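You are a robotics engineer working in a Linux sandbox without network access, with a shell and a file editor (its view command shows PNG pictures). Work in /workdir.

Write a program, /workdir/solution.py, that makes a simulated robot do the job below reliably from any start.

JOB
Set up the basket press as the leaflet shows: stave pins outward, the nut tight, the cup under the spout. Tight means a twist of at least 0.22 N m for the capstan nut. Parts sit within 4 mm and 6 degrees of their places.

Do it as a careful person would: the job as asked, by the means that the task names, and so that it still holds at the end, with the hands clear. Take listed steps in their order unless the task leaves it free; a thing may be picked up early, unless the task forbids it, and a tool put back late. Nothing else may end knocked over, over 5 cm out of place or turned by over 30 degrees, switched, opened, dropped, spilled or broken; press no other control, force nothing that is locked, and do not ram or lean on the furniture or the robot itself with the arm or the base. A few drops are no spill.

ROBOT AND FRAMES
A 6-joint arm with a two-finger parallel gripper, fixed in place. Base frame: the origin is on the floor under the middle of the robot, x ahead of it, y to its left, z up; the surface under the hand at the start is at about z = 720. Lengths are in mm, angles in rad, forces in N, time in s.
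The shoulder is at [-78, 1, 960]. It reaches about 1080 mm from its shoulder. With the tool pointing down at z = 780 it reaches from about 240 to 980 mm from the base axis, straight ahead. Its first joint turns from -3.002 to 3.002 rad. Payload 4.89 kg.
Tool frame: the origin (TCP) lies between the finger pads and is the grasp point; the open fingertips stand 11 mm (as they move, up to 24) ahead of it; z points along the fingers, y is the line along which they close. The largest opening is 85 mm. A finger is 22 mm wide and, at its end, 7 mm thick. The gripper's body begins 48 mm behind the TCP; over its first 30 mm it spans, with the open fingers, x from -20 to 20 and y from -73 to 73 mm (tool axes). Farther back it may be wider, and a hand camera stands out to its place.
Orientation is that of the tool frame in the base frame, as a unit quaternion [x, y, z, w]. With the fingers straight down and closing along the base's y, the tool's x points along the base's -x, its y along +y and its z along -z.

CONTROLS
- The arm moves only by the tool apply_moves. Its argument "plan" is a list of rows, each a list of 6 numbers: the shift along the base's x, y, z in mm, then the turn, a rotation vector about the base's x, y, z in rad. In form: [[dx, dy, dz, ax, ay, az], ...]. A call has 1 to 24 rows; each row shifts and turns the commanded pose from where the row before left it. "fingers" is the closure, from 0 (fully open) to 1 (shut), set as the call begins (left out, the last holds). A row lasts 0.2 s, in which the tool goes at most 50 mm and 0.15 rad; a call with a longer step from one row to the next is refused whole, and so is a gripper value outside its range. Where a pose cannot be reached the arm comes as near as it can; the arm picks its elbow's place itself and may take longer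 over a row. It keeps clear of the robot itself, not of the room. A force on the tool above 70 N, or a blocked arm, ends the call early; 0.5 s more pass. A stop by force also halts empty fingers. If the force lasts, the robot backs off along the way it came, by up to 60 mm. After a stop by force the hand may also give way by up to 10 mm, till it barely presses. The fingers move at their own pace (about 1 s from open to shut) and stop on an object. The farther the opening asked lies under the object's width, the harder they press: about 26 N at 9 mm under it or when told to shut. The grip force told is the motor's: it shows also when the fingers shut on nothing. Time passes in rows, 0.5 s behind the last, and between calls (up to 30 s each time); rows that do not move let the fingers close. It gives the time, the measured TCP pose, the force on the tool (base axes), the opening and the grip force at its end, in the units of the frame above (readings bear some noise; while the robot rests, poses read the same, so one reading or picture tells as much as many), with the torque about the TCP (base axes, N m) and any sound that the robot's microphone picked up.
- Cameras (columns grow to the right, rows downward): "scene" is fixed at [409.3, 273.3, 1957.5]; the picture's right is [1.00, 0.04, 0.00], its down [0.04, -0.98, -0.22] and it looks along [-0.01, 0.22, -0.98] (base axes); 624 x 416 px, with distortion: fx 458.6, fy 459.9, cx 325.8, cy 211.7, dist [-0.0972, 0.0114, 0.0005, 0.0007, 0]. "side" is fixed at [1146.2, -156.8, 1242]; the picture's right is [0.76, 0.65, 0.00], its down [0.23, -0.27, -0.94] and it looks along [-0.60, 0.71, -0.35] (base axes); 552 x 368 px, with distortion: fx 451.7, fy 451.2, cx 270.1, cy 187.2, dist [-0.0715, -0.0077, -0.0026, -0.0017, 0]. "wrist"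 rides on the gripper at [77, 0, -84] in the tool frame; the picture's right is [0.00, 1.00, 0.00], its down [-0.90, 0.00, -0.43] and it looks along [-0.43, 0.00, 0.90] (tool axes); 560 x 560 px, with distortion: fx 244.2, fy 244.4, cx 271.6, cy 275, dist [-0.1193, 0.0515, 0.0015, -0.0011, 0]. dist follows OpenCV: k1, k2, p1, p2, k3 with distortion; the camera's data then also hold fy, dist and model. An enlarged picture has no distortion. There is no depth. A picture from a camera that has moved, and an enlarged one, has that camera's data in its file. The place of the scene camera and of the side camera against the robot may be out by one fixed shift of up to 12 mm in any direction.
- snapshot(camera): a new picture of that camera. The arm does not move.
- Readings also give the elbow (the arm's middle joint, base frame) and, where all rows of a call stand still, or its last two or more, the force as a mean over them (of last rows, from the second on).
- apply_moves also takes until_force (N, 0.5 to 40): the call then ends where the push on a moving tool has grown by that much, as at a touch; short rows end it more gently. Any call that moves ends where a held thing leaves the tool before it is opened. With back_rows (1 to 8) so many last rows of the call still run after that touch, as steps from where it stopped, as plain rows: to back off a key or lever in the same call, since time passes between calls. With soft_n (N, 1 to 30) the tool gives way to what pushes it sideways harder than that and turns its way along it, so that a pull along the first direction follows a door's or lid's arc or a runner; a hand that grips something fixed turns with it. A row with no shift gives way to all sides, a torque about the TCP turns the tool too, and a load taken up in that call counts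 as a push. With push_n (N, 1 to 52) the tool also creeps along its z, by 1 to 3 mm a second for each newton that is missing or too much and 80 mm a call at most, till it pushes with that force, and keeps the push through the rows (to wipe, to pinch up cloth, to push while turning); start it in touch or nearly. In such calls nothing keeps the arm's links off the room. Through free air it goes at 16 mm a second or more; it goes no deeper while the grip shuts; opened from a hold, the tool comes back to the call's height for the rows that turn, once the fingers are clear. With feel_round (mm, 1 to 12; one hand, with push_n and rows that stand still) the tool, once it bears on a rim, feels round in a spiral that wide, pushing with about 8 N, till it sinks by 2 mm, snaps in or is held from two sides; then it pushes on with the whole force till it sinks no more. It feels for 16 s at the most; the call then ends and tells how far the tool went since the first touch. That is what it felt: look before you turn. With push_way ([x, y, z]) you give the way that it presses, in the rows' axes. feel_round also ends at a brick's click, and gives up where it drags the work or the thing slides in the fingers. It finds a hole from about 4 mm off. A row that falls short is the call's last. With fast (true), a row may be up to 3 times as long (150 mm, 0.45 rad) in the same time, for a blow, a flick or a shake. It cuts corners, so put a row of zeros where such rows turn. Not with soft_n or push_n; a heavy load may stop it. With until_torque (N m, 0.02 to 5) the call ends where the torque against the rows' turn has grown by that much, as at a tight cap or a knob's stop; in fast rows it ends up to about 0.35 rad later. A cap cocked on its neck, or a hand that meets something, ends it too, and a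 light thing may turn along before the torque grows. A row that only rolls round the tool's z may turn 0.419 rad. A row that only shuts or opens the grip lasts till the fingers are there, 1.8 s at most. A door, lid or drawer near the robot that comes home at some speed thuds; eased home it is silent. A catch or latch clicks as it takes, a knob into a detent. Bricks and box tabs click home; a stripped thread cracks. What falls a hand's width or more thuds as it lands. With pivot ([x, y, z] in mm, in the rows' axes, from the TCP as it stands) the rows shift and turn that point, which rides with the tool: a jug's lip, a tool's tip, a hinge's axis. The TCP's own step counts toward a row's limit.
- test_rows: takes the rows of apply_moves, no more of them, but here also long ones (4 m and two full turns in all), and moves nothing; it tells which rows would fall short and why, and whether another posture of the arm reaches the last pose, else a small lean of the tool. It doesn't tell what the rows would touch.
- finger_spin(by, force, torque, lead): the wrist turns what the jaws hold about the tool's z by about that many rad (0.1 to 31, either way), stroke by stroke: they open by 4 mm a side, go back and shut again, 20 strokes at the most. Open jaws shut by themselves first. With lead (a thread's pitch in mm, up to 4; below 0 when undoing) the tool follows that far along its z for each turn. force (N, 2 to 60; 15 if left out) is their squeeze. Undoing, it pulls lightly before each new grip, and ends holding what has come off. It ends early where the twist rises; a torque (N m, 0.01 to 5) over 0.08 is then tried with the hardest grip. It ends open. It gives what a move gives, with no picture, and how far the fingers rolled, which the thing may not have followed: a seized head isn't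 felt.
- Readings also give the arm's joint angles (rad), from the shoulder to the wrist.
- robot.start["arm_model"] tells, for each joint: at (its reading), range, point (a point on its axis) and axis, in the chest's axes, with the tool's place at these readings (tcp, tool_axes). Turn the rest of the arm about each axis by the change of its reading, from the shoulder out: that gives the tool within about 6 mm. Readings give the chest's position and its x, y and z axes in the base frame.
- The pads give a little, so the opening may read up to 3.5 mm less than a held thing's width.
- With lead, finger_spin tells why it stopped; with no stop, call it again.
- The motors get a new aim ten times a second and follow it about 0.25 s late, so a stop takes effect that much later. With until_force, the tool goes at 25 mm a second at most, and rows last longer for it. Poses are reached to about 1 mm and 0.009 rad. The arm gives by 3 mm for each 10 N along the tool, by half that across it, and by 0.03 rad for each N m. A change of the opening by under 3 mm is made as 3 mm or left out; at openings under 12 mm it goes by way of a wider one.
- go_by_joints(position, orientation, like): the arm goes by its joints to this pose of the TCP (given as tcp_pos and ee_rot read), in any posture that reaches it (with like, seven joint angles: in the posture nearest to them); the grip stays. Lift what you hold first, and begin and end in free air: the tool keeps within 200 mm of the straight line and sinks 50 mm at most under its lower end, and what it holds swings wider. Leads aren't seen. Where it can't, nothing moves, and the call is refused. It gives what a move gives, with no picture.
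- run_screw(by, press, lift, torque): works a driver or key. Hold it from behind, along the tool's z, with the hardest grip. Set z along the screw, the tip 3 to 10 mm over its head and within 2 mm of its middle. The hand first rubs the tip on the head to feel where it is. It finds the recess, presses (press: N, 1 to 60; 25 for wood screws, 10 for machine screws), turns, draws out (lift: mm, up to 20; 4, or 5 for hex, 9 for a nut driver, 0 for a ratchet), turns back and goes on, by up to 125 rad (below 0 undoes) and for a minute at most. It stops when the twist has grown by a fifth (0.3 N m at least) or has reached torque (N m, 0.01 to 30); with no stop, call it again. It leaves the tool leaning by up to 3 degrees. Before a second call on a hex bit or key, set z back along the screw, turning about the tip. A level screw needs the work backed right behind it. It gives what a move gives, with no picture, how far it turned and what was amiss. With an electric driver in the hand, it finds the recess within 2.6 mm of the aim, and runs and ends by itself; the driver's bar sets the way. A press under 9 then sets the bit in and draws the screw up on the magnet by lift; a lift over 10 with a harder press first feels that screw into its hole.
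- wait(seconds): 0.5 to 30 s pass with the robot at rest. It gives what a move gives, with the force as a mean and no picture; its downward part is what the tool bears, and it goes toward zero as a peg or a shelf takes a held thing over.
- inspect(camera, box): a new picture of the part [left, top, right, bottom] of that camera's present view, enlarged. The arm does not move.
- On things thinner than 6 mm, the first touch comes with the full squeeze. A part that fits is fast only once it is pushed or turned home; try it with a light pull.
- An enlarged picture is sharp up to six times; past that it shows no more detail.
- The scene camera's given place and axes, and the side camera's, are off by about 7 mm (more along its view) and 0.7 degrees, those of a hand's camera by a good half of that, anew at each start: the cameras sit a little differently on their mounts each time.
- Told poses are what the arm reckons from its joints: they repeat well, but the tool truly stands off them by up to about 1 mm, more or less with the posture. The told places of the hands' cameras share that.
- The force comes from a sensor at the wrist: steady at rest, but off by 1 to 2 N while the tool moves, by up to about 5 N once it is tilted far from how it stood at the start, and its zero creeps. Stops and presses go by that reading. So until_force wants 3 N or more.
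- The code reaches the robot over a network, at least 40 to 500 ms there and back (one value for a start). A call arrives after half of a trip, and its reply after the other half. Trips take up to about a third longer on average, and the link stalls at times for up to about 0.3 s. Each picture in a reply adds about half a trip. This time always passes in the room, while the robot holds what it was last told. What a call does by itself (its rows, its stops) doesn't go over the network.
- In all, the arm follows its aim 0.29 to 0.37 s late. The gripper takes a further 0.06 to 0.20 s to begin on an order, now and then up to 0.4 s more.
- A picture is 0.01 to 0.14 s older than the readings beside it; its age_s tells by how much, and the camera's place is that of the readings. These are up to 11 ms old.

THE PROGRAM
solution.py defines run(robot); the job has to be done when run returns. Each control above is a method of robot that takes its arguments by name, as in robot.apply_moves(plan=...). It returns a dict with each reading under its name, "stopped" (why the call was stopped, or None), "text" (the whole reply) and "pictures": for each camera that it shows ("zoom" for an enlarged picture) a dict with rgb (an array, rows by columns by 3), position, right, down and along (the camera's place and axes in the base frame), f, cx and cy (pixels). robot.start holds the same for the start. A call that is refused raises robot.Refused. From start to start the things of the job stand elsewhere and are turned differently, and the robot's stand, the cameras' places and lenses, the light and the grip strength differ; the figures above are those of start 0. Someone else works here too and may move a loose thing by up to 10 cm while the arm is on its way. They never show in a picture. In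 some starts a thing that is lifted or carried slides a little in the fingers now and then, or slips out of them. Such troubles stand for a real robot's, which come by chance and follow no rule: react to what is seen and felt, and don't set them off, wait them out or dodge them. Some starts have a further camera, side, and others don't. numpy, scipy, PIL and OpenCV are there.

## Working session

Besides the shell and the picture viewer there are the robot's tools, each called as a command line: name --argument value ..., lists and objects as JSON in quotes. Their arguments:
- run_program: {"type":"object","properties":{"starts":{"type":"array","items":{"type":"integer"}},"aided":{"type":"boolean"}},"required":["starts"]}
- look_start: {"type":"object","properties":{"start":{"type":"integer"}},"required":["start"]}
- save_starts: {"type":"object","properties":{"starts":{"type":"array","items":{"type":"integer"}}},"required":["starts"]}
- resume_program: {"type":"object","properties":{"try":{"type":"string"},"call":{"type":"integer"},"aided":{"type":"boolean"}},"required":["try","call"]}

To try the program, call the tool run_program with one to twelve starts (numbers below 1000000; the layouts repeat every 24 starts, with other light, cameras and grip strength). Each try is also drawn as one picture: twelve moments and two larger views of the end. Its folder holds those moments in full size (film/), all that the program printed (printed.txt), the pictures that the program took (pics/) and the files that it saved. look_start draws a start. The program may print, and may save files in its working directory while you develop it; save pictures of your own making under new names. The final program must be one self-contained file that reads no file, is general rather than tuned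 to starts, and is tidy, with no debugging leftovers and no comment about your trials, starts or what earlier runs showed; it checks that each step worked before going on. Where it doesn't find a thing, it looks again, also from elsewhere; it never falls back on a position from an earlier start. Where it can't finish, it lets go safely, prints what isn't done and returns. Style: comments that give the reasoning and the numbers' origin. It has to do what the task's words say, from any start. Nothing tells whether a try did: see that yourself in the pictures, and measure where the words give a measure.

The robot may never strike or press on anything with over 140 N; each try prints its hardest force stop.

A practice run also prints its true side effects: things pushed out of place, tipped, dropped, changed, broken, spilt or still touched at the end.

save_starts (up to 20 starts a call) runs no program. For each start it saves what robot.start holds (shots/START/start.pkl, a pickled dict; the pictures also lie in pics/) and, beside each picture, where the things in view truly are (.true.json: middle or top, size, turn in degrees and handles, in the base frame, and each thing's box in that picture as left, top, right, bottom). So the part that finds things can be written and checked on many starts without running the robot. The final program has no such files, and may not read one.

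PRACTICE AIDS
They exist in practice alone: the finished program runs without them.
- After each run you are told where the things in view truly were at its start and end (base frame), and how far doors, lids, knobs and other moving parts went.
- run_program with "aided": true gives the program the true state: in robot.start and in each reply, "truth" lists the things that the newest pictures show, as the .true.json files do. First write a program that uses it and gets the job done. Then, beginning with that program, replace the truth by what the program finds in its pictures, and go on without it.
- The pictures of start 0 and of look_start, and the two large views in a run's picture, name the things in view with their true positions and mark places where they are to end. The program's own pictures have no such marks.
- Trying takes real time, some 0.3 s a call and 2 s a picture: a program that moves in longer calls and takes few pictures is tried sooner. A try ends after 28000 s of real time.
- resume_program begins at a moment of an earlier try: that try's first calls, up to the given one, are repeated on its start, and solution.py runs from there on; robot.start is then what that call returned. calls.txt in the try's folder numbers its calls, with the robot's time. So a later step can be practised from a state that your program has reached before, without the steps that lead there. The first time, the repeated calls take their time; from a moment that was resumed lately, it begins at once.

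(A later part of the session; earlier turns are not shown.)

```bash
cd /workdir/dev/src; cat 50_plan.py
```

```text
# ---------------------------------------------------------------------------------- planning

class Thing:
    def __init__(self, kind, frame):
        self.kind, self.shape, self.frame = kind, SHAPES[kind], frame
        self.slot = None  # its place in the press, once it is there

    @property
    def middle(self):
        return carry(self.frame, self.shape.middle)

    @property
    def standing(self):
        """Whether it stands on the table the right way up."""
        return tilt_of(self.frame) < 3 * DEG and abs(self.frame[2, 3] - TABLE) < 2


class Bench:
    """What is known of the press and of the things round it."""

    def __init__(self, press, things=()):
        self.press, self.things = press, list(things)
        self.failures = []  # tool poses at which a grip or an entry went wrong

    def solids(self, *left_out):
        return [(PRESS, self.press)] + [(t.shape, t.frame) for t in self.things if t not in left_out]

    def loose(self, kind=None):
        return [t for t in self.things if t.slot is None and t.kind in ([kind] if kind else ORDER)]

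    def missing(self, kind):
        return COUNTS[kind] - sum(t.kind == kind for t in self.things)

    def open_slots(self, kind):
        taken = [t.slot for t in self.things if t.kind == kind and t.slot is not None]
        return [slot for alike in slots(kind) if not any(np.allclose(a, b) for a in alike for b in taken) for slot in alike]

    def sits_in(self, thing, slot, shift=2.8, angle=4 * DEG):
        """The task allows 4 mm and 6 degrees; the rest is left for the error of measuring."""
        goal = self.press @ slot
        off, turned = thing.middle - carry(goal, thing.shape.middle), turn_between(goal, thing.frame)
        if thing.kind == "nut":  # it counts as placed anywhere on the thread
            off[2] = max(0, off[2] - ENTRIES["nut"][3])
        return length(off) < shift and length(turned[:2 if thing.kind in ("disc", "nut", "cup") else 3]) < angle

    def astray(self, thing):
        """Whether a loose thing lies on the press's tray, or on what is in it."""
        points = carry(inverse(self.press) @ thing.frame, thing.shape.cloud)
        return ((length(points[:, :2]) < 100) & (points[:, 2] > TRAY_FLOOR - 2)).any()

    def vacant(self, point):
        return all(length(point - t.middle) > 20 for t in self.things)

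    def room(self, tcp, gap, solids):
        """Clearance of hand and arm from the table, the walls and the solids; 12 mm counts as plenty."""
        hand, arm = hand_at(round(gap)), links(tcp)
        x, y, z = carry(inverse(self.press) @ tcp, hand.corners).T
        jug = np.max([JUG_CORNER[0] - x, JUG_CORNER[1] - y, z - JUG_CORNER[2]], 0).min()
        # The table's height is sure, so the hand needs less there; the walls and the links are not.
        reach = LINK_RADIUS + 10
        links_x, links_y, links_z = carry(inverse(self.press), arm).T
        least = min(12.0, 3 * z.min(), x.min() - BENCH[0] - 20, BENCH[3] - y.max() - 20, jug,
                    min(links_x.min() - BENCH[0], BENCH[3] - links_y.max(), links_z.min()) - reach)
        to_tool, near = inverse(tcp), [np.zeros((0, 3))]
        for shape, frame in solids:
            middle = carry(frame, shape.middle)
            if length(arm - middle).min() < shape.radius + reach + 12:
                least = min(least, length(carry(frame, shape.cloud[::7]) - arm[:, None]).min() - reach)
            if length(carry(to_tool, middle) - (0, 0, -60)) < shape.radius + 240:
                points = shape.cloud[shape.cloud @ frame[2, :3] + frame[2, 3] > TABLE + z.min() - 12]
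                points = carry(to_tool @ frame, points)
                near.append(points[((points > hand.corners.min(0) - 12) & (points < hand.corners.max(0) + 12)).all(1)])
        return min(least, hand.distance(np.concatenate(near)))


ORDER = ("bag", "stave", "hoop", "plate", "block", "disc", "nut", "cup")

# Where the pads may meet a part, 10 mm up from their ends: the point between them, the line they
# close along, the width there, a cost, and whether the part can go into the press held so.
HOLDS = {
    "bag": [*[((x, 9.3 + width / 2, 32), Y, width, abs(x) / 10, abs(x) < 25) for x, width in
              ((0, 48), (-16, 48), (16, 48), (-20, 47.6), (20, 47.6), (-30, 45), (30, 45), (-37, 42), (37, 42))],
            ((0, 33, 15), Y, 47.6, 1, False), *[((0, y, 23.9), Z, 51, 1, False) for y in (25, 33, 44)]],
    "stave": [((0, 0, 85), Y, 10, 0, True), *[((0, 0, z), X, 34, abs(z - 60) / 20, False) for z in (82, 65, 49, 30, 14)],
              *[((0, 0, z), Y, 10, abs(z - 60) / 20, False) for z in (45, 28, 12)]],
    "hoop": [*[((x, 0, 12), Y, 12.4, 0, True) for x in (-91, 91)],
             *[(side * 77 * way + 12 * Z, way, 2.5, 2, False) for way in ROUND[2:-1] for side in (-1, 1)]],
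    "plate": [*[((x, 28.15, 24), Y, 15.5, abs(x) / 10, True) for x in (0, -8, 8, -14, 14, -20, 20)],
              ((0, 33.3, 8), Y, 50, 2, False), *[((x, 28, 14), Z, 28, 2, False) for x in (0, -28, 28)]],
    "block": [*[((x, 0, 18), Y, 25.8, abs(x) / 10, True) for x in (0, -10, 10, -16, 16, -22, 22, -28, 28)],
              *[((x, 0, 15), Z, 30.2, 1 + abs(x) / 20, False) for x in (0, -25, 25)], ((0, 0, 12), Y, 25.8, 0, False)],
    "disc": [*[((0, 0, 20), way, 31, 0, True) for way in ROUND], *[((0, 0, 3.5), way, 60, 1, False) for way in ROUND]],
    "nut": [((0, 0, 21), Y, 32, 0, True), ((0, 0, 10), Y, 32, 1, False), *[((0, y, 13.5), Z, 27, 1, False) for y in (-8, 0, 8)],
            *[((x, 0, 17), np.roll(way, 1), 9.8, 4, False) for x in (-30, 30) for way in ROUND[::2]]],
    "cup": [*[((0, 0, 30), way, 54.5, 0, True) for way in ROUND], *[((0, 0, 14), way, 52, 1, False) for way in ROUND]],
}


class Grip:
    """One way to hold a part: the TCP in the part's frame, with the pads closed on it."""

    def __init__(self, shape, local, width, cost, fits, margin):
        self.shape, self.local, self.width, self.cost, self.fits = shape, local, width, cost, fits
        self.wide = width + 2 * margin  # opening on the way to the part
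        self.slack = width + 5  # opening that lets it go

    def sound(self):
        """Whether each pad has 50 square mm of the part before it, and nothing else of the hand meets it."""
        to_tool = inverse(self.local)
        (x, y, z), facing = carry(to_tool, self.shape.face).T, self.shape.normal @ to_tool[1, :3]
        padded = (np.abs(x) < 11) & (np.abs(z + 19 - tip_reach(self.width)) < 19) & (np.abs(np.abs(y) - self.width / 2) < 3)
        return (min((padded & (side * facing > 0.8)).sum() for side in (-1, 1)) >= 3
                and hand_at(round(self.slack)).distance(carry(to_tool, self.shape.cloud)) > 0.9)


@functools.lru_cache(maxsize=None)
def grips(kind):
    found = []
    for point, closing, width, cost, fits in HOLDS[kind]:
        start = -Z if abs(closing[2]) < 0.5 else X
        # A shallow grip leaves less to slide through; the hoop, with its long lever, swings down in one.
        shallows = range(0, (13 if not fits else 4 if kind == "hoop" else 7), 3)
        for side, angle, shallow in itertools.product((-1, 1), np.arange(-180, 180, 7.5) * DEG, shallows):
            along = turn(closing * angle) @ start
            axes = np.c_[np.cross(side * closing, along), side * closing, along]
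            local = pose(point - along * (tip_reach(width) - 10 + shallow), axes)
            found += [Grip(SHAPES[kind], local, width, cost + (shallow / 3) ** 1.5 + more, fits, margin)
                      for margin, more in ((8, 0), (4, 1.5))]
    return found


def slots(kind):
    """The places of a kind in the press frame, as the leaflet shows them. Each is a list of the
    poses that look the same."""
    halves, any_way = (0, np.pi), np.arange(0, 360, 15) * DEG
    return {
        "bag": [[level(0, 0, STEEL_FLOOR, a)] for a in halves],
        "stave": [[level(yaw=a - np.pi / 2) @ level(0, POCKET_RADIUS, TRAY_FLOOR)] for a in POCKETS],
        "hoop": [[level(0, 0, 144.2, a) for a in halves]],  # on the pins
        "plate": [[level(0, 0, 140, a)] for a in halves],
        "block": [[level(x, 0, 168, a + np.pi / 2) for a in halves] for x in (-22, 22)],
        "disc": [[level(0, 0, 198, a) for a in any_way]],
        "nut": [[level(0, 0, 217, a) for a in any_way]],
        "cup": [[level(RING_X, 0, BOARD_TOP, a) for a in any_way]],
    }[kind]


# For each kind: the gate by which it enters, as a distance outward from its seat and a height over
# it; the height of the opening that it has to find; the height under which it has found it; and
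# the shifts (along its own x and y) that are tried in turn if it lands on the rim.
RING = [(0, 0)] + [(r * np.cos(a), r * np.sin(a)) for r in (1.6, 3.2) for a in np.arange(0, 360, 60) * DEG]
POCKET = [(0, 0), (1.5, 0), (-1.5, 0), (0, 0.9), (0, -0.9), (3, 0), (-3, 0),  # a pocket takes 1.2 and 0.9 mm either way
          (1.6, 0.9), (-1.6, 0.9), (1.6, -0.9), (-1.6, -0.9), (4.6, 0), (-4.6, 0)]
ENTRIES = {
    "bag": (14, 26, 8, 3.5, [(0, 0), (0, 2)]),
    "stave": (46, 26, 18.5, 10, POCKET),
    "hoop": (0, 50, 26, 3.5, RING),
    "plate": (12, 50, 4, 3.5, RING[:7]),
    "block": (12, 42, 4, 3.5, RING[:1]),
    "disc": (0, 58, 37, 3.5, RING),
    "nut": (0, 39, 18, 13, RING),  # it sinks 8 mm on to the spindle before its thread meets the spindle's
    "cup": (60, 8, 1, 3.5, RING[:1]),
}

MOST_LEAN, MOST_CANT = 68 * DEG, 0.89  # of the fingers from straight down; sine of the closing line's slope
LIFT = 110.0  # the hand looks at a part from this far over its grip, which clears the standing staves


def strain(tcp):
    """How awkward a grip pose is for the arm and the camera; infinite if it is out of reach."""
    cost = (lean_of(tcp) / (25 * DEG)) ** 2 + 3 * np.maximum(0, tcp[..., 2, 0])  # from below, the camera sees little
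    sound = (lean_of(tcp) < MOST_LEAN) & (np.abs(tcp[..., 2, 1]) < MOST_CANT)
    for rise in (0, LIFT):
        _, bend, roll = joints(shifted(tcp, rise * UP))
        sound &= (bend > 0) & (np.abs(roll) < ROLL_LIMIT - 0.12)
        cost += 5 * np.maximum(0, 0.5 - bend) + 5 * np.maximum(0, bend - 2.45)
    return np.where(sound, cost, np.inf)


def way_in(tcp):
    """The steepest way to a grip pose on which the open pads pass either side of the part."""
    return unit(UP - tcp[2, 1] * tcp[:3, 1])


def crowding(bench, tcp, gap, solids):
    """A cost for the want of room at a grip pose and on the way to it, and for failures near that pose."""
    room = 12.0
    for back in (0, 20, 50):
        room = min(room, bench.room(shifted(tcp, back * way_in(tcp)), gap, solids))
        if room < 1.5:
            return np.inf
    apart = [np.hypot(length(tcp[:3, 3] - old[:3, 3]) / 15, length(turn_between(tcp, old)) / 0.4) for old in bench.failures]
    return (12 / room - 1) * 0.8 + 5 * np.exp(-np.square(apart)).sum()


def slips_past(thing, tcp, gap):
    """Whether the open hand stays clear of the thing itself on the way to its grip, or from it."""
    points = carry(inverse(tcp) @ thing.frame, thing.shape.cloud)
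    way = way_in(tcp) @ tcp[:3, :3]
    return all(hand_at(round(gap)).distance(points - back * way) > 0.9 for back in (10, 20, 33, 50))


def cheapest(costs, extra, patience=200):
    """The index with the least costs[index] + extra(*index), or None. extra is slow and never below 0,
    so the search ends when so many further tries have brought nothing better."""
    best, least, left = None, np.inf, 25 * patience
    for flat in np.argsort(costs, axis=None):
        if costs.flat[flat] >= least or not left:
            break
        index, left = np.unravel_index(flat, costs.shape), left - 1
        cost = costs[index] + extra(*index)
        if cost < least:
            best, least, left = index, cost, patience
    return best


def grip_costs(frames, options):
    """For each pose of a part and each grip: the cost, infinite beyond reach or where the hand meets the table."""
    tcps = np.asarray(frames)[:, None] @ np.array([grip.local for grip in options])
    widths, lowest = np.array([round(grip.width) for grip in options]), np.zeros(tcps.shape[:2])
    for width in set(widths):
        lowest[:, widths == width] = (tcps[:, widths == width, 2, :3] @ hand_at(width).hull.T).min(-1)
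    clear = lowest + tcps[..., 2, 3] > TABLE + 0.9
    costs = np.full(clear.shape, np.inf)
    costs[clear] = strain(tcps[clear])
    return costs + [grip.cost for grip in options]


def taking(bench, things, options):
    """A function that tells the crowding where things[i] is taken by options[j]."""
    @functools.lru_cache(maxsize=None)
    def at_pick(i, j):
        thing, grip = things[i], options[j]
        tcp = thing.frame @ grip.local
        cost = crowding(bench, tcp, grip.wide, bench.solids(thing)) if grip.sound else np.inf
        return cost if cost < np.inf and slips_past(thing, tcp, grip.wide) else np.inf
    return at_pick


def gate_of(bench, kind, goal):
    """The pose from which a part enters its place."""
    outward, height = ENTRIES[kind][:2]
    away = unit((carry(goal, SHAPES[kind].middle) - bench.press[:3, 3]) * (1, 1, 0))
    return shifted(goal, outward * away + height * UP)


def plan_transfer(bench, things, goals):
    """The best (thing, grip, goal) that takes one of the things to one of the goals, or None."""
    kind = things[0].kind
    options = [grip for grip in grips(kind) if grip.fits]
    picks, places = grip_costs([t.frame for t in things], options), grip_costs(goals, options)
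    gates = np.array([shifted(gate_of(bench, kind, goal), 40 * UP) for goal in goals])
    for j, grip in enumerate(options):
        if np.isfinite(places[:, j]).any():
            places[~reachable(gates @ grip.local), j] = np.inf
    at_pick, known = taking(bench, things, options), {}

    def at_place(k, j):
        tcp = goals[k] @ options[j].local
        key = np.int32(np.round(tcp * 100)).tobytes()  # a round part gives the same pose in many ways
        if key not in known:
            # The fingers go in shut. Should they nudge a neighbour as they open, that is towards its own place.
            known[key] = crowding(bench, tcp, options[j].width, bench.solids(*things))
        return known[key]

    @functools.lru_cache(maxsize=None)
    def best_goal(j):
        best = cheapest(places[:, j], lambda k: at_place(k, j), 3)
        return (best[0], places[best[0], j] - places[:, j].min() + at_place(best[0], j)) if best else (None, np.inf)

    best = cheapest(picks + places.min(0), lambda i, j: at_pick(i, j) + (at_pick(i, j) < np.inf and best_goal(j)[1]))
    return best and (things[best[0]], options[best[1]], goals[best_goal(best[1])[0]])


def free_spots(bench, thing, count=8):
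    """Places on the table, in easy reach and near the thing, that lie well away from everything else."""
    grid = np.array([(x, y, 0) for x in np.arange(BENCH[0] + 150, BENCH[1] - 200, 15.0)
                     for y in np.arange(BENCH[2] + 30, BENCH[3] - 150, 15.0)])
    free = grid[:, 1] - BENCH[2]
    points = carry(bench.press, grid)
    for shape, frame in bench.solids(thing):
        free = np.minimum(free, KDTree(carry(frame, shape.cloud[::3])[:, :2]).query(points[:, :2])[0])
    free -= length((thing.shape.hull - thing.shape.middle)[:, :2]).max()
    distance = length(points[:, :2] - SHOULDER[:2])
    merit = np.minimum(free, 90) - 0.5 * np.maximum(np.abs(distance - 620) - 120, 0) - 0.1 * length(points - thing.middle)
    merit[free < 12] = -np.inf
    spots = []
    while len(spots) < count and merit.max() > -np.inf:
        spots.append(points[merit.argmax()])
        merit[length(points - spots[-1]) < 60] = -np.inf
    return spots


@functools.lru_cache(maxsize=None)
def landings(kind):
    """Ways in a part's frame that may point down as it is let go on the table, the height of its
    middle of weight then, and a cost: for its fall, and for the work left if it doesn't end upright."""
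    shape, rests = SHAPES[kind], np.array([-Z, *RESTS[kind]])
    arms = shape.hull - shape.face.mean(0)
    steps = np.arange(800)  # a golden spiral spreads these over the sphere, 7 degrees apart
    ways = np.r_[unit(rests), Rotation.from_euler("yz", np.c_[np.arccos(1 - (steps + 0.5) / 400), 2.39996 * steps]).apply(Z)]
    ends = ways
    for _ in range(400):  # it rolls over its lowest corner till its middle of weight can sink no more
        corner = arms[(ends @ arms.T).argmax(1)]
        ends = unit(ends - 0.008 * unit(corner - ends * (corner * ends).sum(1, keepdims=True)))
    tilts = np.arccos(-ends[:, 2])
    sure = (np.abs(tilts - tilts[:, None]) * (ways @ ways.T > np.cos(11 * DEG))).max(1) < 0.5
    falls = (ways @ arms.T).max(1) - (ends @ arms.T).max(1)
    costs = np.where(tilts < 0.1, 0, 15 + 20 * tilts) + np.where(falls < 0.1, 0, 4 + falls / 4)
    keep = sure | (np.arange(len(ways)) < len(rests))
    return ways[keep], (shape.hull @ ways[keep].T).max(0), costs[keep]


def releases(kind, grip):
    """For each of the landings: the cost of letting the part go so from a grip, and how far over
    the table that has to be for the hand to stay clear of it."""
    ways, depths, costs = landings(kind)
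    down = ways @ grip.local[:3, :3]
    rises = np.maximum(0, (down @ hand_at(round(grip.slack)).hull.T).max(1) + ways @ grip.local[:3, 3] + 1.5 - depths)
    leans = np.arccos(np.clip(down[:, 2], -1, 1))
    sound = (leans < MOST_LEAN - 2 * DEG) & (np.abs(down[:, 1]) < MOST_CANT) & (rises < (0.01 if kind == "stave" else 20))
    return np.where(sound, costs + (leans / (25 * DEG)) ** 2 + 3 * np.maximum(0, -down[:, 0]) + 2 * np.sqrt(rises), np.inf), rises


def on_spots(shape, axes, spots):
    """Poses of a shape that is turned so, then in any way about the vertical, and touches the table on a spot."""
    axes = turn(np.outer(np.arange(0, 360, 20) * DEG, UP)) @ axes
    under = (axes @ shape.middle) * (1, 1, 0) + np.outer((shape.hull @ axes[:, 2].T).min(0), UP)
    return pose(np.array(spots)[:, None] - under, axes).reshape(-1, 4, 4)


def plan_aside(bench, thing, goals=None, held=None):
    """A (grip, pose) that puts a thing on a free spot: upright if it can be, else as nearly so as it can,
    and turned so that it can go on to one of the goals. held is the grip by which it is in the hand already."""
    kind, spots, others = thing.kind, free_spots(bench, thing), bench.solids(thing)
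    if not spots:
        return None
    usable = [(0, held)]
    if not held:
        options = grips(kind)
        costs, at_pick = grip_costs([thing.frame], options)[0], taking(bench, [thing], options)
        totals = np.array([cost + (cost < np.inf and releases(kind, grip)[0].min()) for cost, grip in zip(costs, options)])
        roomy = ((costs[j] + at_pick(0, j), options[j]) for j in np.argsort(totals)[:np.isfinite(totals).sum()])
        usable = itertools.islice((entry for entry in roomy if entry[0] < np.inf), 30)
    choices = []
    for cost, grip in usable:
        later, rises = releases(kind, grip)
        for k in np.argsort(later)[:3]:
            frames = shifted(on_spots(thing.shape, facing_down(landings(kind)[0][k]), spots), rises[k] * UP)
            choices.append((grip, frames, cost + later[k] + grip_costs(frames, [grip])[:, 0] / 2 + np.arange(len(frames)) / 40))
    onward = {}

    def extra(i, k):
        grip, moved = choices[i][0], Thing(kind, choices[i][1][k])
        tcp, key = moved.frame @ grip.local, np.int32(np.round(moved.frame * 20)).tobytes()
        cost = crowding(bench, tcp, grip.slack, others) if slips_past(moved, tcp, grip.slack) else np.inf
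        if cost < np.inf and goals is not None and moved.standing and key not in onward:
            trial = Bench(bench.press, [t for t in bench.things if t is not thing])
            onward[key] = 0 if len(onward) < 25 and plan_transfer(trial, [moved], goals) else 15
        return cost + onward.get(key, 0)

    best = choices and cheapest(np.array([choice[2] for choice in choices]), extra)
    return best and (choices[best[0]][0], choices[best[0]][1][best[1]])


def drag_shift(bench, thing):
    """The level shift that best takes a thing into the clear and into easy reach, or None if it is hemmed in."""
    points = carry(thing.frame, thing.shape.cloud[::3])
    near = KDTree(np.concatenate([carry(frame, shape.cloud) for shape, frame in bench.solids(thing)]))
    shifts = turn(np.outer(np.arange(0, 360, 15) * DEG, UP))[:, None, :, 0] * np.arange(12, 70, 4.0)[:, None]
    apart = np.minimum(near.query(points + shifts[:, :, None], distance_upper_bound=25)[0], 25)
    blocked = np.maximum.accumulate((apart < 2.5).sum(2), 1) > (near.query(points)[0] < 2.5).sum() + 2
    to_edge = carry(inverse(bench.press), thing.middle + shifts)[..., 1] - BENCH[2]
    blocked |= to_edge < min(40, carry(inverse(bench.press), thing.middle)[1] - BENCH[2])
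    beyond = np.maximum(np.abs(length((thing.middle + shifts - SHOULDER)[..., :2]) - 620) - 240, 0)
    merits = np.where(blocked, -np.inf, apart.mean(2) + apart.min(2) - length(shifts) / 40 - beyond / 3)
    return None if blocked.all() else shifts[np.unravel_index(merits.argmax(), merits.shape)]


def plan_drag(bench, thing):
    """A tool pose whose shut fingertips bear on a thing, and a shift to draw it by; or None."""
    shift, others = drag_shift(bench, thing), bench.solids(thing)
    if shift is None:
        return None
    points = carry(thing.frame, thing.shape.cloud)
    if thing.kind == "hoop":  # it is hooked just inside its rim
        spots = thing.middle + 70 * turn(np.outer(np.arange(-40, 41, 20) * DEG, UP)) @ unit(shift)
    else:
        spots = thinned(carry(thing.frame, thing.shape.face[thing.shape.normal @ thing.frame[2, :3] > 0.5]), 6.0)
    # The fingertips land on the highest point within their half width; that should be the spot itself, near the middle.
    groups = KDTree(points[:, :2]).query_ball_point(spots[:, :2], 14)
    peaks = np.array([points[group, 2].max(initial=TABLE) for group in groups])
    aims = length((spots - thing.middle)[:, :2]) / 8 + peaks - spots[:, 2]
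    axes = np.concatenate([tool_axes(np.arange(0, 360, 15) * DEG, tilt * DEG) for tilt in (0, 15, 30, 45, 55)])
    corner = np.outer(np.sign(axes[:, 2, 0].round(2)), -11 * X) + tip_reach(0) * Z  # the fingertips' lowest edge
    tcps = pose(np.c_[spots[:, :2], peaks + 2][:, None] - (axes @ corner[..., None])[..., 0], axes)
    best = cheapest(aims[:, None] + strain(tcps) + strain(shifted(tcps, shift)),
                    lambda *k: crowding(bench, tcps[k], 0, others) + crowding(bench, shifted(tcps[k], shift), 0, others))
    return best and (tcps[best], shift)


class Terrain:
    """The height of the bench and of what is on it, widened by margins, for planning how a part
    is carried. A part is carried low, over bare table where it can be, so that a fall does no harm."""

    CELL = 2.5
    CORNER = np.array([BENCH[0] - 50, BENCH[2] - 600])
    HEADROOM = 20.0  # twice the farthest that a part slides in the fingers

    def __init__(self, bench, load):
        self.press = bench.press
        x, y = np.meshgrid(np.arange(self.CORNER[0], BENCH[1] + 100, self.CELL),
                           np.arange(self.CORNER[1], BENCH[3] + 50, self.CELL), indexing="ij")
        room = np.float32(JUG_CORNER[2] * ((x > JUG_CORNER[0]) & (y > JUG_CORNER[1])))
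        sure = self._heights(room, bench.solids(load, *bench.loose(), *[t for t in bench.things if t.kind not in ORDER]))
        loose = self._heights(room, [(t.shape, t.frame) for t in bench.things if t is not load and t.slot is None])
        self.near = np.maximum(self._widened(sure, 7), self._widened(loose, 16))
        self.far = self._widened(self.near, LINK_RADIUS)
        for heights, margin in ((self.near, 15), (self.far, LINK_RADIUS + 5)):
            heights[(x < BENCH[0] + margin) | (y > BENCH[3] - margin)] = 999  # the walls

    def _cells(self, points):
        cells = np.int32((carry(inverse(self.press), points)[..., :2] - self.CORNER) / self.CELL)
        return cells[..., 0], cells[..., 1]

    def _heights(self, room, solids):
        heights = room.copy()
        for shape, frame in solids:
            points = carry(frame, shape.cloud)
            i, j = self._cells(points)
            np.maximum.at(heights, (i.clip(0, len(room) - 1), j.clip(0, room.shape[1] - 1)), points[:, 2] - TABLE)
        return heights

    def _widened(self, heights, by):
        return cv2.dilate(heights, cv2.getStructuringElement(cv2.MORPH_ELLIPSE, (2 * round(by / self.CELL) + 1,) * 2))

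    def _under(self, heights, points):
        i, j = self._cells(points)
        return TABLE + heights[i.clip(0, len(heights) - 1), j.clip(0, heights.shape[1] - 1)]

    def lifted(self, tcps, part, hand):
        """The poses, each as low as the part's points, the hand's and the arm's links can go."""
        rises = []
        for chunk in np.array_split(tcps, len(tcps) // 200 + 1):
            needs = [self._under(heights, points) + margin - points[..., 2] for heights, points, margin in (
                (self.near, carry(chunk, part), self.HEADROOM), (self.near, carry(chunk, hand), 10),
                (self.far, links(chunk), LINK_RADIUS + 10))]
            rises.append(np.concatenate(needs, 1).max(1))
        return shifted(tcps, np.outer(np.concatenate(rises), UP))

    def route(self, start, end, part, hand):
        """Poses of the tool from over one pose to over another, or None if the arm reaches no way.
        part and hand are points in the tool frame."""
        middle = (part.min(0) + part.max(0)) / 2
        ends = carry(np.array([start, end]), [middle])[:, 0]
        first, last = attitude(start, ends[0]), attitude(end, ends[1])

        def poses_at(places, shares):
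            axes = axes_at(places, first + np.outer(shares, last - first))
            return self.lifted(pose(places - axes @ middle, axes), part, hand)

        def share_at(places):
            gone, left = (np.maximum(length((places - e)[:, :2]) - 15, 1e-6) for e in ends)
            return gone / (gone + left)

        step = 15.0
        grid = np.stack(np.meshgrid(np.arange(BENCH[0] + 40, BENCH[1] - 40, step),
                                    np.arange(BENCH[2] + 10, BENCH[3] - 40, step), [0.0], indexing="ij"), -1)[:, :, 0]
        places = carry(self.press, grid.reshape(-1, 3))
        tcps = poses_at(places, share_at(places))
        fall = carry(tcps, part[::8])[..., 2].min(1) - TABLE
        # The harm of a fall grows with its height, and near the table's edge or the press.
        harm = (1 + fall / 40 + 30 * np.maximum(0, 1 - (grid[..., 1].ravel() - BENCH[2]) / (110 + fall))
                + 2 * (length(grid.reshape(-1, 3)) < 150))
        harm += 1e3 * ~reachable(tcps) + 60 * np.maximum(0, 0.6 - joints(shifted(tcps, 25 * UP))[1])
        a, b = KDTree(places).query_pairs(2.3 * step, output_type="ndarray").T
        costs = length(np.c_[places[a] - places[b], fall[a] - fall[b]]) * (harm[a] + harm[b])
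        source, target = (length((places - e)[:, :2]).argmin() for e in ends)
        before = dijkstra(sparse.csr_matrix((costs, (a, b)), (len(places),) * 2), False, target, True)[1]
        nodes = [source]
        while nodes[-1] != target:
            nodes.append(before[nodes[-1]])
        way = np.r_[ends[:1], places[nodes[1:-1]], ends[1:]]
        along = np.r_[0, np.cumsum(length(np.diff(way[:, :2], axis=0)) + 1e-6)]
        marks = np.linspace(0, 1, int(along[-1] / 3 + length(last - first) / 0.03) + 2)
        way = np.c_[np.interp(marks * along[-1], along, way[:, 0]), np.interp(marks * along[-1], along, way[:, 1]), 0 * marks + TABLE]
        tcps = poses_at(way, share_at(way) if length((ends[1] - ends[0])[:2]) > 60 else marks)
        # Hold each height for 12 mm either way, as the arm cuts corners, and climb no steeper than 2 in 1.
        heights = np.maximum(carry(tcps, [middle])[:, 0, 2], np.where(marks == 0, ends[0, 2], 0) + np.where(marks == 1, ends[1, 2], 0))
        apart = np.abs(marks - marks[:, None]) * along[-1]
        rises = (heights - 2 * np.maximum(apart - 12, 0)).max(1) - carry(tcps, [middle])[:, 0, 2]
        tcps = shifted(tcps, np.outer(rises, UP))
        return list(tcps) if reachable(tcps).all() else None
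```

```bash
cd /workdir/dev/src; cat 30_arm.py; sed -n 1,300p 60_job.py
```

```text
# --------------------------------------------------------------------------------------- arm
# Link lengths and joint ranges are those of robot.start["arm_model"], less a margin.
# The functions of a pose also take a list of poses.

SHOULDER = np.array([60.0, 0.0, 960.0])  # where the first axis meets the second
UPPER_ARM, FOREARM, SIDE_OFFSET, WRIST_LINK, TOOL_LENGTH = 425.0, 392.0, 134.0, 100.0, 242.0
LINK_RADIUS = 46.0  # of the forearm's end and of the wrist's housings, from the scene picture
ROLL_LIMIT = 2.97
# The arm keeps clear of the robot's body. As test_rows tells, that bounds the first joint and,
# against that joint, how far the upper arm must lean forward.
BASE_LIMITS = (-1.83, 2.05)
LEAST_STOOP = ((0.3, 0.55, 0.8, 1.2, 2.05), (-0.8, -0.3, -0.24, -0.23, 0.07))
DOWN = np.diag([-1.0, 1.0, -1.0])  # tool axes with the fingers straight down
STILL = [0.0] * 6


def tool_axes(yaw, tilt=0.0):
    """Fingers down, the camera looking towards yaw; tilt swings the fingertips that way too."""
    return turn(np.multiply.outer(yaw, UP)) @ turn([0, -tilt, 0]) @ DOWN


def wrist_of(tcp):
    """The wrist's middle, from the shoulder; the elbow's axis; the way of the wrist's middle link."""
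    wrist = tcp[..., :3, 3] - TOOL_LENGTH * tcp[..., :3, 2] - SHOULDER
    base = np.arctan2(wrist[..., 1], wrist[..., 0]) - np.arcsin(np.minimum(1, SIDE_OFFSET / length(wrist[..., :2])))
    side = np.stack([-np.sin(base), np.cos(base), 0 * base], -1)
    return wrist, side, unit(np.cross(tcp[..., :3, 2], side))


def joints(tcp):
    """First joint, elbow bend and tool roll at a pose. The bend is 0 where the arm can't go."""
    wrist, side, link = wrist_of(tcp)
    end = wrist - SIDE_OFFSET * side - WRIST_LINK * link
    span, base = length(end), np.arctan2(-side[..., 0], side[..., 1])
    bend = np.arccos(np.clip((span ** 2 - UPPER_ARM ** 2 - FOREARM ** 2) / (2 * UPPER_ARM * FOREARM), -1, 1))
    stoop = np.arctan2((end * np.cross(side, UP)).sum(-1), end[..., 2]) - np.arctan2(
        FOREARM * np.sin(bend), UPPER_ARM + FOREARM * np.cos(bend))
    # A nearly straight elbow moves badly, and so does a wrist close to the first axis.
    sound = (bend > 0.22) & (bend < 2.62) & (length(wrist[..., :2]) > SIDE_OFFSET + 90)
    sound &= (base > BASE_LIMITS[0]) & (base < BASE_LIMITS[1]) & (stoop > np.interp(base, *LEAST_STOOP))
    roll = np.arctan2((link * tcp[..., :3, 1]).sum(-1), -(link * tcp[..., :3, 0]).sum(-1))
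    return base, bend * sound, roll


def links(tcp):
    """Points along the middles of the wrist's housings and of the forearm."""
    wrist, side, link = wrist_of(tcp)
    knee = wrist - WRIST_LINK * link
    end = knee - SIDE_OFFSET * side
    span = length(end)[..., None]
    cosine = np.clip((UPPER_ARM ** 2 + span ** 2 - FOREARM ** 2) / (2 * UPPER_ARM * span), -1, 1)
    elbow = UPPER_ARM / span * (cosine * end + np.sqrt(1 - cosine ** 2) * np.cross(end, side))
    return SHOULDER + np.stack([*(knee + along * link for along in (-25, 10, 50)),
                                *(end + along * side for along in (-25, 5, 35, 65, 100)),
                                *(end + share * (elbow - end) for share in np.arange(0.1, 0.75, 0.1))], -2)


def reachable(tcp):
    _, bend, roll = joints(tcp)
    return (bend > 0) & (np.abs(roll) < ROLL_LIMIT)


def bearing(point):
    return np.arctan2(point[..., 1] - SHOULDER[1], point[..., 0] - SHOULDER[0])


def within_reach(tcp):
    """The pose itself, or the nearest one in or out along its bearing that the arm reaches."""
    outward = turn(UP * bearing(tcp[:3, 3]))[:, 0]
    candidates = shifted(tcp, np.outer(sorted(range(-500, 500, 5), key=abs), outward))
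    return candidates[np.argmax(joints(candidates)[1] > 0)]


def attitude(tcp, place):
    """The tool's lean (a rotation vector) and spin, both taken against the bearing of a place near
    it. Blending these four numbers swings the tool round the base without winding up the wrist."""
    axes = turn(-UP * bearing(place)) @ tcp[:3, :3]
    lean = unit(np.cross(-UP, axes[:, 2])) * lean_of(tcp)
    base, _, roll = joints(tcp)
    near = wrap(base - bearing(place)) - roll
    return np.r_[lean, near + wrap(yaw_of(turn(-lean) @ axes @ DOWN) - near)]


def axes_at(places, attitudes):
    return turn(np.outer(bearing(places), UP)) @ turn(attitudes[:, :3]) @ tool_axes(attitudes[:, 3])


def line(start, end, step=45.0, swing=0.14):
    """Poses along the straight way, each within a row's limits (50 mm, 0.15 rad) of the last."""
    shift, rotation = end[:3, 3] - start[:3, 3], turn_between(start, end)
    count = max(1, int(np.ceil(max(length(shift) / step, length(rotation) / swing))))
    shares = np.arange(1, count + 1)[:, None] / count
    return list(pose(start[:3, 3] + shift * shares, turn(rotation * shares) @ start[:3, :3]))


def paced(poses, step=45.0, swing=0.135):
    """Of poses that lie close together, as few as keep each row within a step and a swing."""
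    kept = [poses[0]]
    for now, following in zip(poses[1:], poses[2:]):
        if length(following[:3, 3] - kept[-1][:3, 3]) > step or length(turn_between(kept[-1], following)) > swing:
            kept += line(kept[-1], now, step, swing)
    return kept[1:] + line(kept[-1], poses[-1], step, swing)


def arc(start, end, height):
    """Poses up to a height, round the base, and down to the end."""
    first, last = (np.r_[bearing(p[:3, 3]), length(p[:2, 3] - SHOULDER[:2]), max(p[2, 3], height), attitude(p, p[:3, 3])]
                   for p in (start, end))
    way = np.linspace(first, last, 120)
    places = np.c_[SHOULDER[:2] + way[:, 1:2] * np.c_[np.cos(way[:, 0]), np.sin(way[:, 0])], way[:, 2]]
    way = [within_reach(p) for p in pose(places, axes_at(places, way[:, 3:]))]
    return line(start, way[0]) + paced(way) + line(way[-1], end)


class Arm:
    """Sends paths to the robot and keeps its latest readings."""

    def __init__(self, robot):
        self.robot = robot
        self.note(robot.start)

    def note(self, reply):
        self.reply = reply
        self.tcp = pose(reply["tcp_pos"], Rotation.from_quat(reply["ee_rot"]).as_matrix())
        self.gap = reply["finger_gap"]
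        self.force = np.array(reply.get("mean force", reply["force"]), float)
        self.torque = np.array(reply["torque"], float)
        return reply

    def rows(self, plan, gap=None, **options):
        """One call of apply_moves; returns why the arm stopped early, or None."""
        if gap is not None:
            options["fingers"] = float(np.clip(1 - gap / FULL_GAP, 0, 1))
        return self.note(self.robot.apply_moves(plan=np.asarray(plan, float).tolist(), **options))["stopped"]

    def grasp(self, gap):
        self.rows([STILL] * 3, gap)

    def follow(self, poses, gap=None, **options):
        """Go through the poses; returns why a force stopped the arm early, or None."""
        poses = list(poses)
        while poses:
            poses = line(self.tcp, poses[0], 49.5, 0.149) + poses[1:]
            batch, poses = poses[:24], poses[24:]
            plan = [np.r_[b[:3, 3] - a[:3, 3], turn_between(a, b)] for a, b in zip([self.tcp] + batch, batch)]
            stopped, gap = self.rows(plan, gap, **options), None
            if stopped:
                return stopped
            if length(self.tcp[:3, 3] - batch[-1][:3, 3]) > 10 or length(turn_between(self.tcp, batch[-1])) > 0.1:
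                raise OutOfReach("the arm doesn't get where it should")
        return None

    def move(self, goal, step=45.0, gap=None, **options):
        return self.follow(line(self.tcp, goal, step), gap, **options)


# ----------------------------------------------------------------------------------- the job

SAFE = TABLE + 275  # nothing on the bench is higher: the leaflet's top is at 268, the spindle's at 235
# The least likeness of a thing that is taken for found. A bag's edges are soft and its shape varies.
SURE = dict.fromkeys(COUNTS, 0.45) | {"bag": 0.33, "rack": 0.3, "leaflet": 0.3}
TILES = [(x, y, 0) for y, way in ((-150, 1), (30, -1), (210, 1)) for x in np.arange(-540, 540, 175)[::way]]  # of the bench
PITCH = 1.75  # the spindle is an M12
TIGHT = 0.32  # N m: the task's 0.22, with room for the thread's drag (0.04) and the sensor's noise


def viewpoint(point, distance, heading=0.0):
    """A tool pose whose camera looks at a point about as steeply as the arm's reach allows."""
    for tilt, swing in sorted(itertools.product(range(-15, 46, 5), (0, -45, 45, -90, 90, -135, 135)),
                              key=lambda option: abs(option[0]) + abs(option[1]) / 10):
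        axes = tool_axes(wrap(bearing(point) + heading + swing * DEG), tilt * DEG)
        sight = axes @ (-0.1, 0, 0.995)  # the middle of the picture's upper half, which the fingers leave free
        tcp = pose(point - distance * sight - axes @ CAMERA[:3, 3], axes)
        tcp[2, 3] = max(tcp[2, 3], SAFE + 30)
        if reachable(tcp):
            return tcp
    return within_reach(tcp)


def side_view(point, azimuth, bench):
    """A tool pose whose camera looks at a point from one side, 30 degrees off the vertical if the arm can."""
    for slant, spin in itertools.product(np.array([30, 20, 10, 0]) * DEG, np.array([0, 60, -60, 120, -120]) * DEG):
        yaw = azimuth + np.pi + spin
        eye = point + 330 * (turn(UP * azimuth) @ (np.sin(slant), 0, np.cos(slant)))
        for tilt in np.array([10, 25, 40]) * DEG:
            axes = tool_axes(yaw, tilt)
            tcp = pose(eye - axes @ CAMERA[:3, 3], axes)
            tcp[2, 3] = max(tcp[2, 3], SAFE + 30)
            seen = carry(inverse(tcp @ CAMERA), point)
            if reachable(tcp) and abs(seen[0]) < 0.5 * seen[2] and -0.7 * seen[2] < seen[1] < -0.2 * seen[2] and bench.room(tcp, FULL_GAP, []) > 5:
                return tcp
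    return viewpoint(point, 400)


class Job:
    def __init__(self, robot):
        self.robot, self.arm = robot, Arm(robot)
        self.eyes = Eyes(self.arm)
        self.bench = None
        self.load, self.grip = None, None  # the thing in the hand
        self.held, self.seen = None, None  # its pose in the tool frame: as reckoned, and as the camera shows it
        self.doubts = []  # places where things may no longer be as they were seen
        self.aim = None  # the tool pose of the grip or entry that is being tried
        self.seeds = itertools.count()
        self.stuck = -1  # counts the times that a part couldn't be taken
        self.tight = False

    # ---- moving

    def check(self, stopped):
        """Take in how a move ended."""
        if self.load:
            self.load.frame = self.arm.tcp @ self.held
            if abs(self.arm.gap - self.grip.width) > 4 or "left the tool" in (stopped or ""):
                thing, self.load = self.load, None
                self.forget(thing)
                raise Trouble(f"the {thing.kind} has left the fingers")
        if stopped:
            self.doubts.append(self.arm.tcp[:3, 3])
            raise Trouble("the hand met something on its way")

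    def travel(self, goal, gap=None):
        """Up, over everything, and down to a pose."""
        points = hand_at(0).corners
        if self.load:
            points = np.r_[points, carry(self.held, self.load.shape.hull)]
        under = max(-(points @ end[2, :3]).min() for end in (self.arm.tcp, goal))
        self.check(self.arm.follow(arc(self.arm.tcp, goal, SAFE + under), gap))

    def look_from(self, tcp, point, reach):
        """A picture of a place, taken as near to a pose as the arm gets."""
        with contextlib.suppress(OutOfReach):
            self.travel(tcp, FULL_GAP)
        return self.eyes.look(point, reach)

    def approach(self, goal):
        """Move gently to a pose; a touch counts as arriving if it comes in the last 2 mm."""
        stopped = self.arm.move(goal, until_force=5)
        self.check(stopped if length(self.arm.tcp[:3, 3] - goal[:3, 3]) > 2 else None)

    def retreat(self):
        """Take the open hand off a part, and up."""
        with contextlib.suppress(OutOfReach):
            self.check(self.arm.move(shifted(self.arm.tcp, 30 * way_in(self.arm.tcp)), 6))
            self.check(self.arm.move(within_reach(shifted(self.arm.tcp, 70 * UP)), 30))

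    # ---- finding things

    def find_press(self):
        """Find the press in the scene picture; if the arm hides it there, from another stance."""
        start = self.arm.tcp
        for swing in (0, 0.5, -0.5):
            with contextlib.suppress(Trouble):
                if swing:  # gently, as the walls aren't known yet
                    stance = level(*SHOULDER) @ level(yaw=swing) @ level(*-SHOULDER) @ start
                    self.arm.follow(arc(self.arm.tcp, stance, stance[2, 3]), until_force=8)
                place, redness = spot_tray(View(self.robot.snapshot(camera="scene")["pictures"]["scene"]))
                if redness > 0.15 and self.measure_press(place):
                    return
        raise GiveUp("the press isn't found")

    def measure_press(self, place):
        """Calibrate the wrist camera on the press, from four sides; False if it isn't at that place."""
        heading, views, frames = bearing(place), [], []
        for spin, ahead, side, height in ((2.3, 70, -60, 410), (0.8, 130, 60, 390), (-0.8, 0, -60, 420), (-2.3, 70, 60, 400)):
            axes = tool_axes(heading + spin)
            eye = place + turn(UP * (heading + spin)) @ (-ahead, side, height)
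            view = self.look_from(within_reach(pose(eye - axes @ CAMERA[:3, 3], axes)), place + 70 * UP, 165)
            place, redness = spot_tray(view)
            if redness < 0.15:
                return False
            if frames:
                frame = level(*place, yaw_of(frames[-1]))
            else:
                frame = sweep(PRESS, level(*place), [view], 4, 2, np.arange(0, 360, 3) * DEG)
            frame = sweep(PRESS, frame, [view], 6, 1.5, (-0.03, 0, 0.03))
            frames.append(refine(PRESS, frame, [view], spread=(20, 20, 8, 1e-6, 1e-6, 0.1)))
            views.append(view)
        press, mount, _ = calibrate(views, frames)
        if edge_support(PRESS, press, views)[0] < 0.45:
            return False
        self.bench, self.eyes.mount = Bench(press), mount
        return True

    def survey_bench(self):
        """Take pictures of the whole bench, and add the missing things that stand on it."""
        press = self.bench.press
        views = [self.look_from(viewpoint(point, 440), point, 250) for point in carry(press, TILES)]
        if not any(self.eyes.blue):
            # The table's blue is the bluest half of what the bench shows.
            grid = carry(press, [(x, y, 0) for x in np.arange(*BENCH[:2], 15) for y in np.arange(BENCH[2], 200, 15)])
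            hues = np.concatenate([View.read(v.hue, v.project(grid)[v.inside(v.project(grid))]) for v in views])
            self.eyes.blue = np.median(hues[hues[:, 0] < np.percentile(hues[:, 0], 60)], 0)
            views = [v.tinted(self.eyes.blue) for v in views]
        top = TopView(views, press, (BENCH[0] + 20, BENCH[1] - 20, BENCH[2] - 10, BENCH[3] - 60))
        for kind in COUNTS:
            if self.bench.missing(kind):
                self.detect(top, kind)
        return views

    def views_round(self, point, reach):
        """Pictures of a place from six sides and from above."""
        sides = [side_view(point, bearing(point) + a, self.bench) for a in np.arange(30, 360, 60) * DEG]
        return [self.look_from(tcp, point, reach) for tcp in [*sides, viewpoint(point, 380)]]

    def detect(self, top, kind):
        """Add the missing things of a kind that the views show standing on the table."""
        shape = SHAPES[kind]
        rest = pose(-shape.middle * (1, 1, 0))
        yaws = {"rack": [0], "leaflet": np.arange(-14, 15), "disc": [0], "cup": [0]}.get(kind)
        step = np.clip(250 / shape.radius, 3, 10)
        yaws = np.arange(0, 360 if kind in ("bag", "plate", "stave") else 180, step) if yaws is None else yaws
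        found = []
        for _, frame in top.candidates(kind, rest, np.array(yaws) * DEG, COUNTS[kind] + 3):
            if self.bench.vacant(carry(frame, shape.middle)):
                found.append(fit(kind, frame, top.views, self.bench.solids(), 3.0, np.array([-0.5, 0, 0.5]) * step * DEG))
        for frame, score in sorted(found, key=lambda f: -f[1]):
            thing = Thing(kind, frame)
            if self.bench.missing(kind) and score > SURE[kind] and self.bench.vacant(thing.middle):
                if sunk(shape, frame, [(PRESS, self.bench.press)]) < 4:  # the press's board is of the blocks' wood
                    self.bench.things.append(thing)

    def locate(self, thing, allowance=0.0):
        """Measure a level thing from where the hand is; False if it isn't there."""
        view = self.eyes.look_at(thing.shape, thing.frame, 20)
        frame, score = fit(thing.kind, thing.frame, [view], self.bench.solids(thing), 4.0, np.array([-4, 0, 4]) * DEG)
        if score + allowance < SURE[thing.kind]:
            return False
        thing.frame = frame
        return True

    def forget(self, thing):
        self.bench.things.remove(thing)
        self.doubts.append(thing.middle)

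    def review(self, point):
        """Check the things round a point against new pictures, then seek there whatever is missing."""
        bench, point = self.bench, point * (1, 1, 0) + (TABLE + 30) * UP
        views = self.views_round(point, 170)
        doubted = self.take_stock(views, point)
        found = {}
        for _ in range(sum(map(bench.missing, ORDER))):
            for kind in ORDER:
                if bench.missing(kind) and kind not in found:
                    places = [bench.press @ slot for slot in bench.open_slots(kind)[::len(slots(kind)[0])]]
                    places = [frame for frame in places if length((frame[:3, 3] - point)[:2]) < 150]
                    found[kind] = seek(kind, views, bench.solids(), point, 190, next(self.seeds), places)
            kind = max(found, key=lambda k: found[k][1] - SURE[k], default=None)
            if kind is None or found[kind][1] < SURE[kind]:
                break
            thing = Thing(kind, found.pop(kind)[0])
            thing.slot = next((slot for slot in bench.open_slots(kind) if bench.sits_in(thing, slot)), None)
            bench.things.append(thing)
            # What was found near it, or not at all, may show better now that it is known.
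            found = {k: (frame, score) for k, (frame, score) in found.items() if score > SURE[k]
                     and length(carry(frame, SHAPES[k].middle) - thing.middle) > thing.shape.radius + SHAPES[k].radius}
        # A thing that shows poorly, but nowhere else, is still where it was.
        for score, thing in doubted:
            if score > 0.15 and bench.missing(thing.kind) and bench.vacant(thing.middle):
                bench.things.append(thing)

    def take_stock(self, views, point):
        """Measure the things round a point anew. Those that don't show as they should are struck
        off and returned, with their likeness. What lies under a later layer of the press can't move."""
        bench, doubted = self.bench, []
        layer = max([ORDER.index(t.kind) for t in bench.things if t.slot is not None and t.kind != "cup"], default=0)
        for thing in bench.things:
            if thing.kind not in ORDER[0 if thing.slot is None else layer:] or length((thing.middle - point)[:2]) > 210:
                continue
            others = bench.solids(thing)
            if edge_support(thing.shape, thing.frame, views, others)[1] > 0.6 * thing.shape.crease.sum():
                frame = refine(thing.shape, thing.frame, views, others, (2, 2, 0.3, 0.005, 0.005, 0.05))
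                score = likeness(thing.kind, frame, views, others)
                if score < SURE[thing.kind] - (0.05 if thing.slot is None else 0.15):
                    doubted.append((score, thing))
                elif thing.standing:
                    thing.frame = level(*frame[:2, 3], TABLE, yaw_of(frame))
                else:
                    thing.frame = frame
                    if thing.slot is not None and not bench.sits_in(thing, thing.slot, 3.5, 5 * DEG):
                        thing.slot = None
        bench.things = [t for t in bench.things if all(t is not other for _, other in doubted)]
        return sorted(doubted, key=lambda entry: -entry[0])

    def search(self, kind):
        """Look the whole bench over for a missing part, then closely at the likeliest places."""
        views, sightings = self.survey_bench(), []
        for point in carry(self.bench.press, TILES) if self.bench.missing(kind) else []:
            near = sorted((v for v in views if v.inside(v.project(point), 20)), key=lambda v: length(v.eye - point))[:5]
            sightings.append(seek(kind, near, self.bench.solids(), point, 120, next(self.seeds)))
        places = [carry(frame, SHAPES[kind].middle) for frame, _ in sorted(sightings, key=lambda entry: -entry[1])]
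        for place in [*places[:3], self.bench.press[:3, 3]]:
            if self.bench.missing(kind):
                self.review(place)

    # ---- handling

    def pads(self):
        """Frame between the pads, with z along the closing line."""
        return self.arm.tcp @ pose((0, 0, tip_reach(self.arm.gap) - 10), np.c_[Z, X, Y])

    def carry_to(self, frame, step=45.0, **options):
        """Move the held part straight to a pose."""
        self.check(self.arm.move(frame @ inverse(self.held), step, **options))

    def carry_over(self, frame):
        """Carry the held part across the bench, to over a pose."""
        tcp, goal, shape = self.arm.tcp, frame @ inverse(self.held), self.load.shape
        part = carry(self.held, np.r_[shape.hull, thinned(shape.cloud, 8.0)])
        swings = self.load.kind == "hoop"
        if swings:  # it counts as a full disc, or it would dip over the spindle, and may swing down by 10 degrees
            inner = [(x, y, 0) for x in range(-70, 71, 10) for y in range(-70, 71, 10) if np.hypot(x, y) < 76]
            part = np.r_[part, carry(self.held, inner)]
            part -= np.outer(np.sin(10 * DEG) * length(part), tcp[2, :3])
        way = Terrain(self.bench, self.load).route(tcp, goal, part, hand_at(round(self.arm.gap)).skin)
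        if way is None:
            self.travel(goal)
            return

        def guarded(at):
            """Over the press, the hoop goes slowly and stops at a touch."""
            return swings and length((carry(at, part) - self.bench.press[:3, 3])[:, :2]).min() < 110

        for slowly, stretch in itertools.groupby(line(tcp, way[0], 20) + way[:1] + paced(way, 25), guarded):
            self.check(self.arm.follow(stretch, **({"until_force": 6} if slowly else {})))

    def pick(self, thing, grip):
        goal = self.aim = thing.frame @ grip.local
        self.travel(shifted(goal, 50 * way_in(goal) + (LIFT - 50) * UP), grip.wide)
        if tilt_of(thing.frame) < 1 * DEG:
            planned = thing.frame
            if not self.locate(thing):
                self.forget(thing)
                raise Trouble(f"the {thing.kind} isn't where it was")
            goal = thing.frame @ grip.local
            if length(turn_between(planned, thing.frame)) > 0.3 or self.bench.room(goal, grip.wide, self.bench.solids(thing)) < 0.5:
                raise Trouble(f"the {thing.kind} needs another grip")
        self.check(self.arm.move(shifted(goal, 50 * way_in(goal) + (LIFT - 60) * UP)))
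        far, near = (shifted(goal, back * way_in(goal)) for back in (50, 8))
        self.check(self.arm.follow(line(self.arm.tcp, far) + [near], until_force=5))
        self.approach(goal)
        self.arm.grasp(0)
        if abs(self.arm.gap - grip.width) > 3:
            missed = self.arm.gap
            self.arm.grasp(max(grip.wide, missed + 8))
            self.forget(thing)
            self.retreat()
            raise Trouble(f"the fingers closed to {missed} mm on the {thing.kind}")
        # The pads centre the part and square it up; along them it stays where it was seen.
        pads, meant = self.pads(), self.arm.tcp @ inverse(grip.local)
        off = inverse(pads) @ thing.frame @ inverse(meant) @ pads
        start = pads @ level(*off[:2, 3], 0, yaw_of(off)) @ inverse(pads) @ meant
        view = self.eyes.look_at(thing.shape, start, 20)
        seen = refine(thing.shape.fine, start, [view], self.bench.solids(thing), TAKEN, 1.5, pads)
        self.load, self.grip = thing, grip
        self.held, self.seen = inverse(self.arm.tcp) @ start, inverse(self.arm.tcp) @ seen
```

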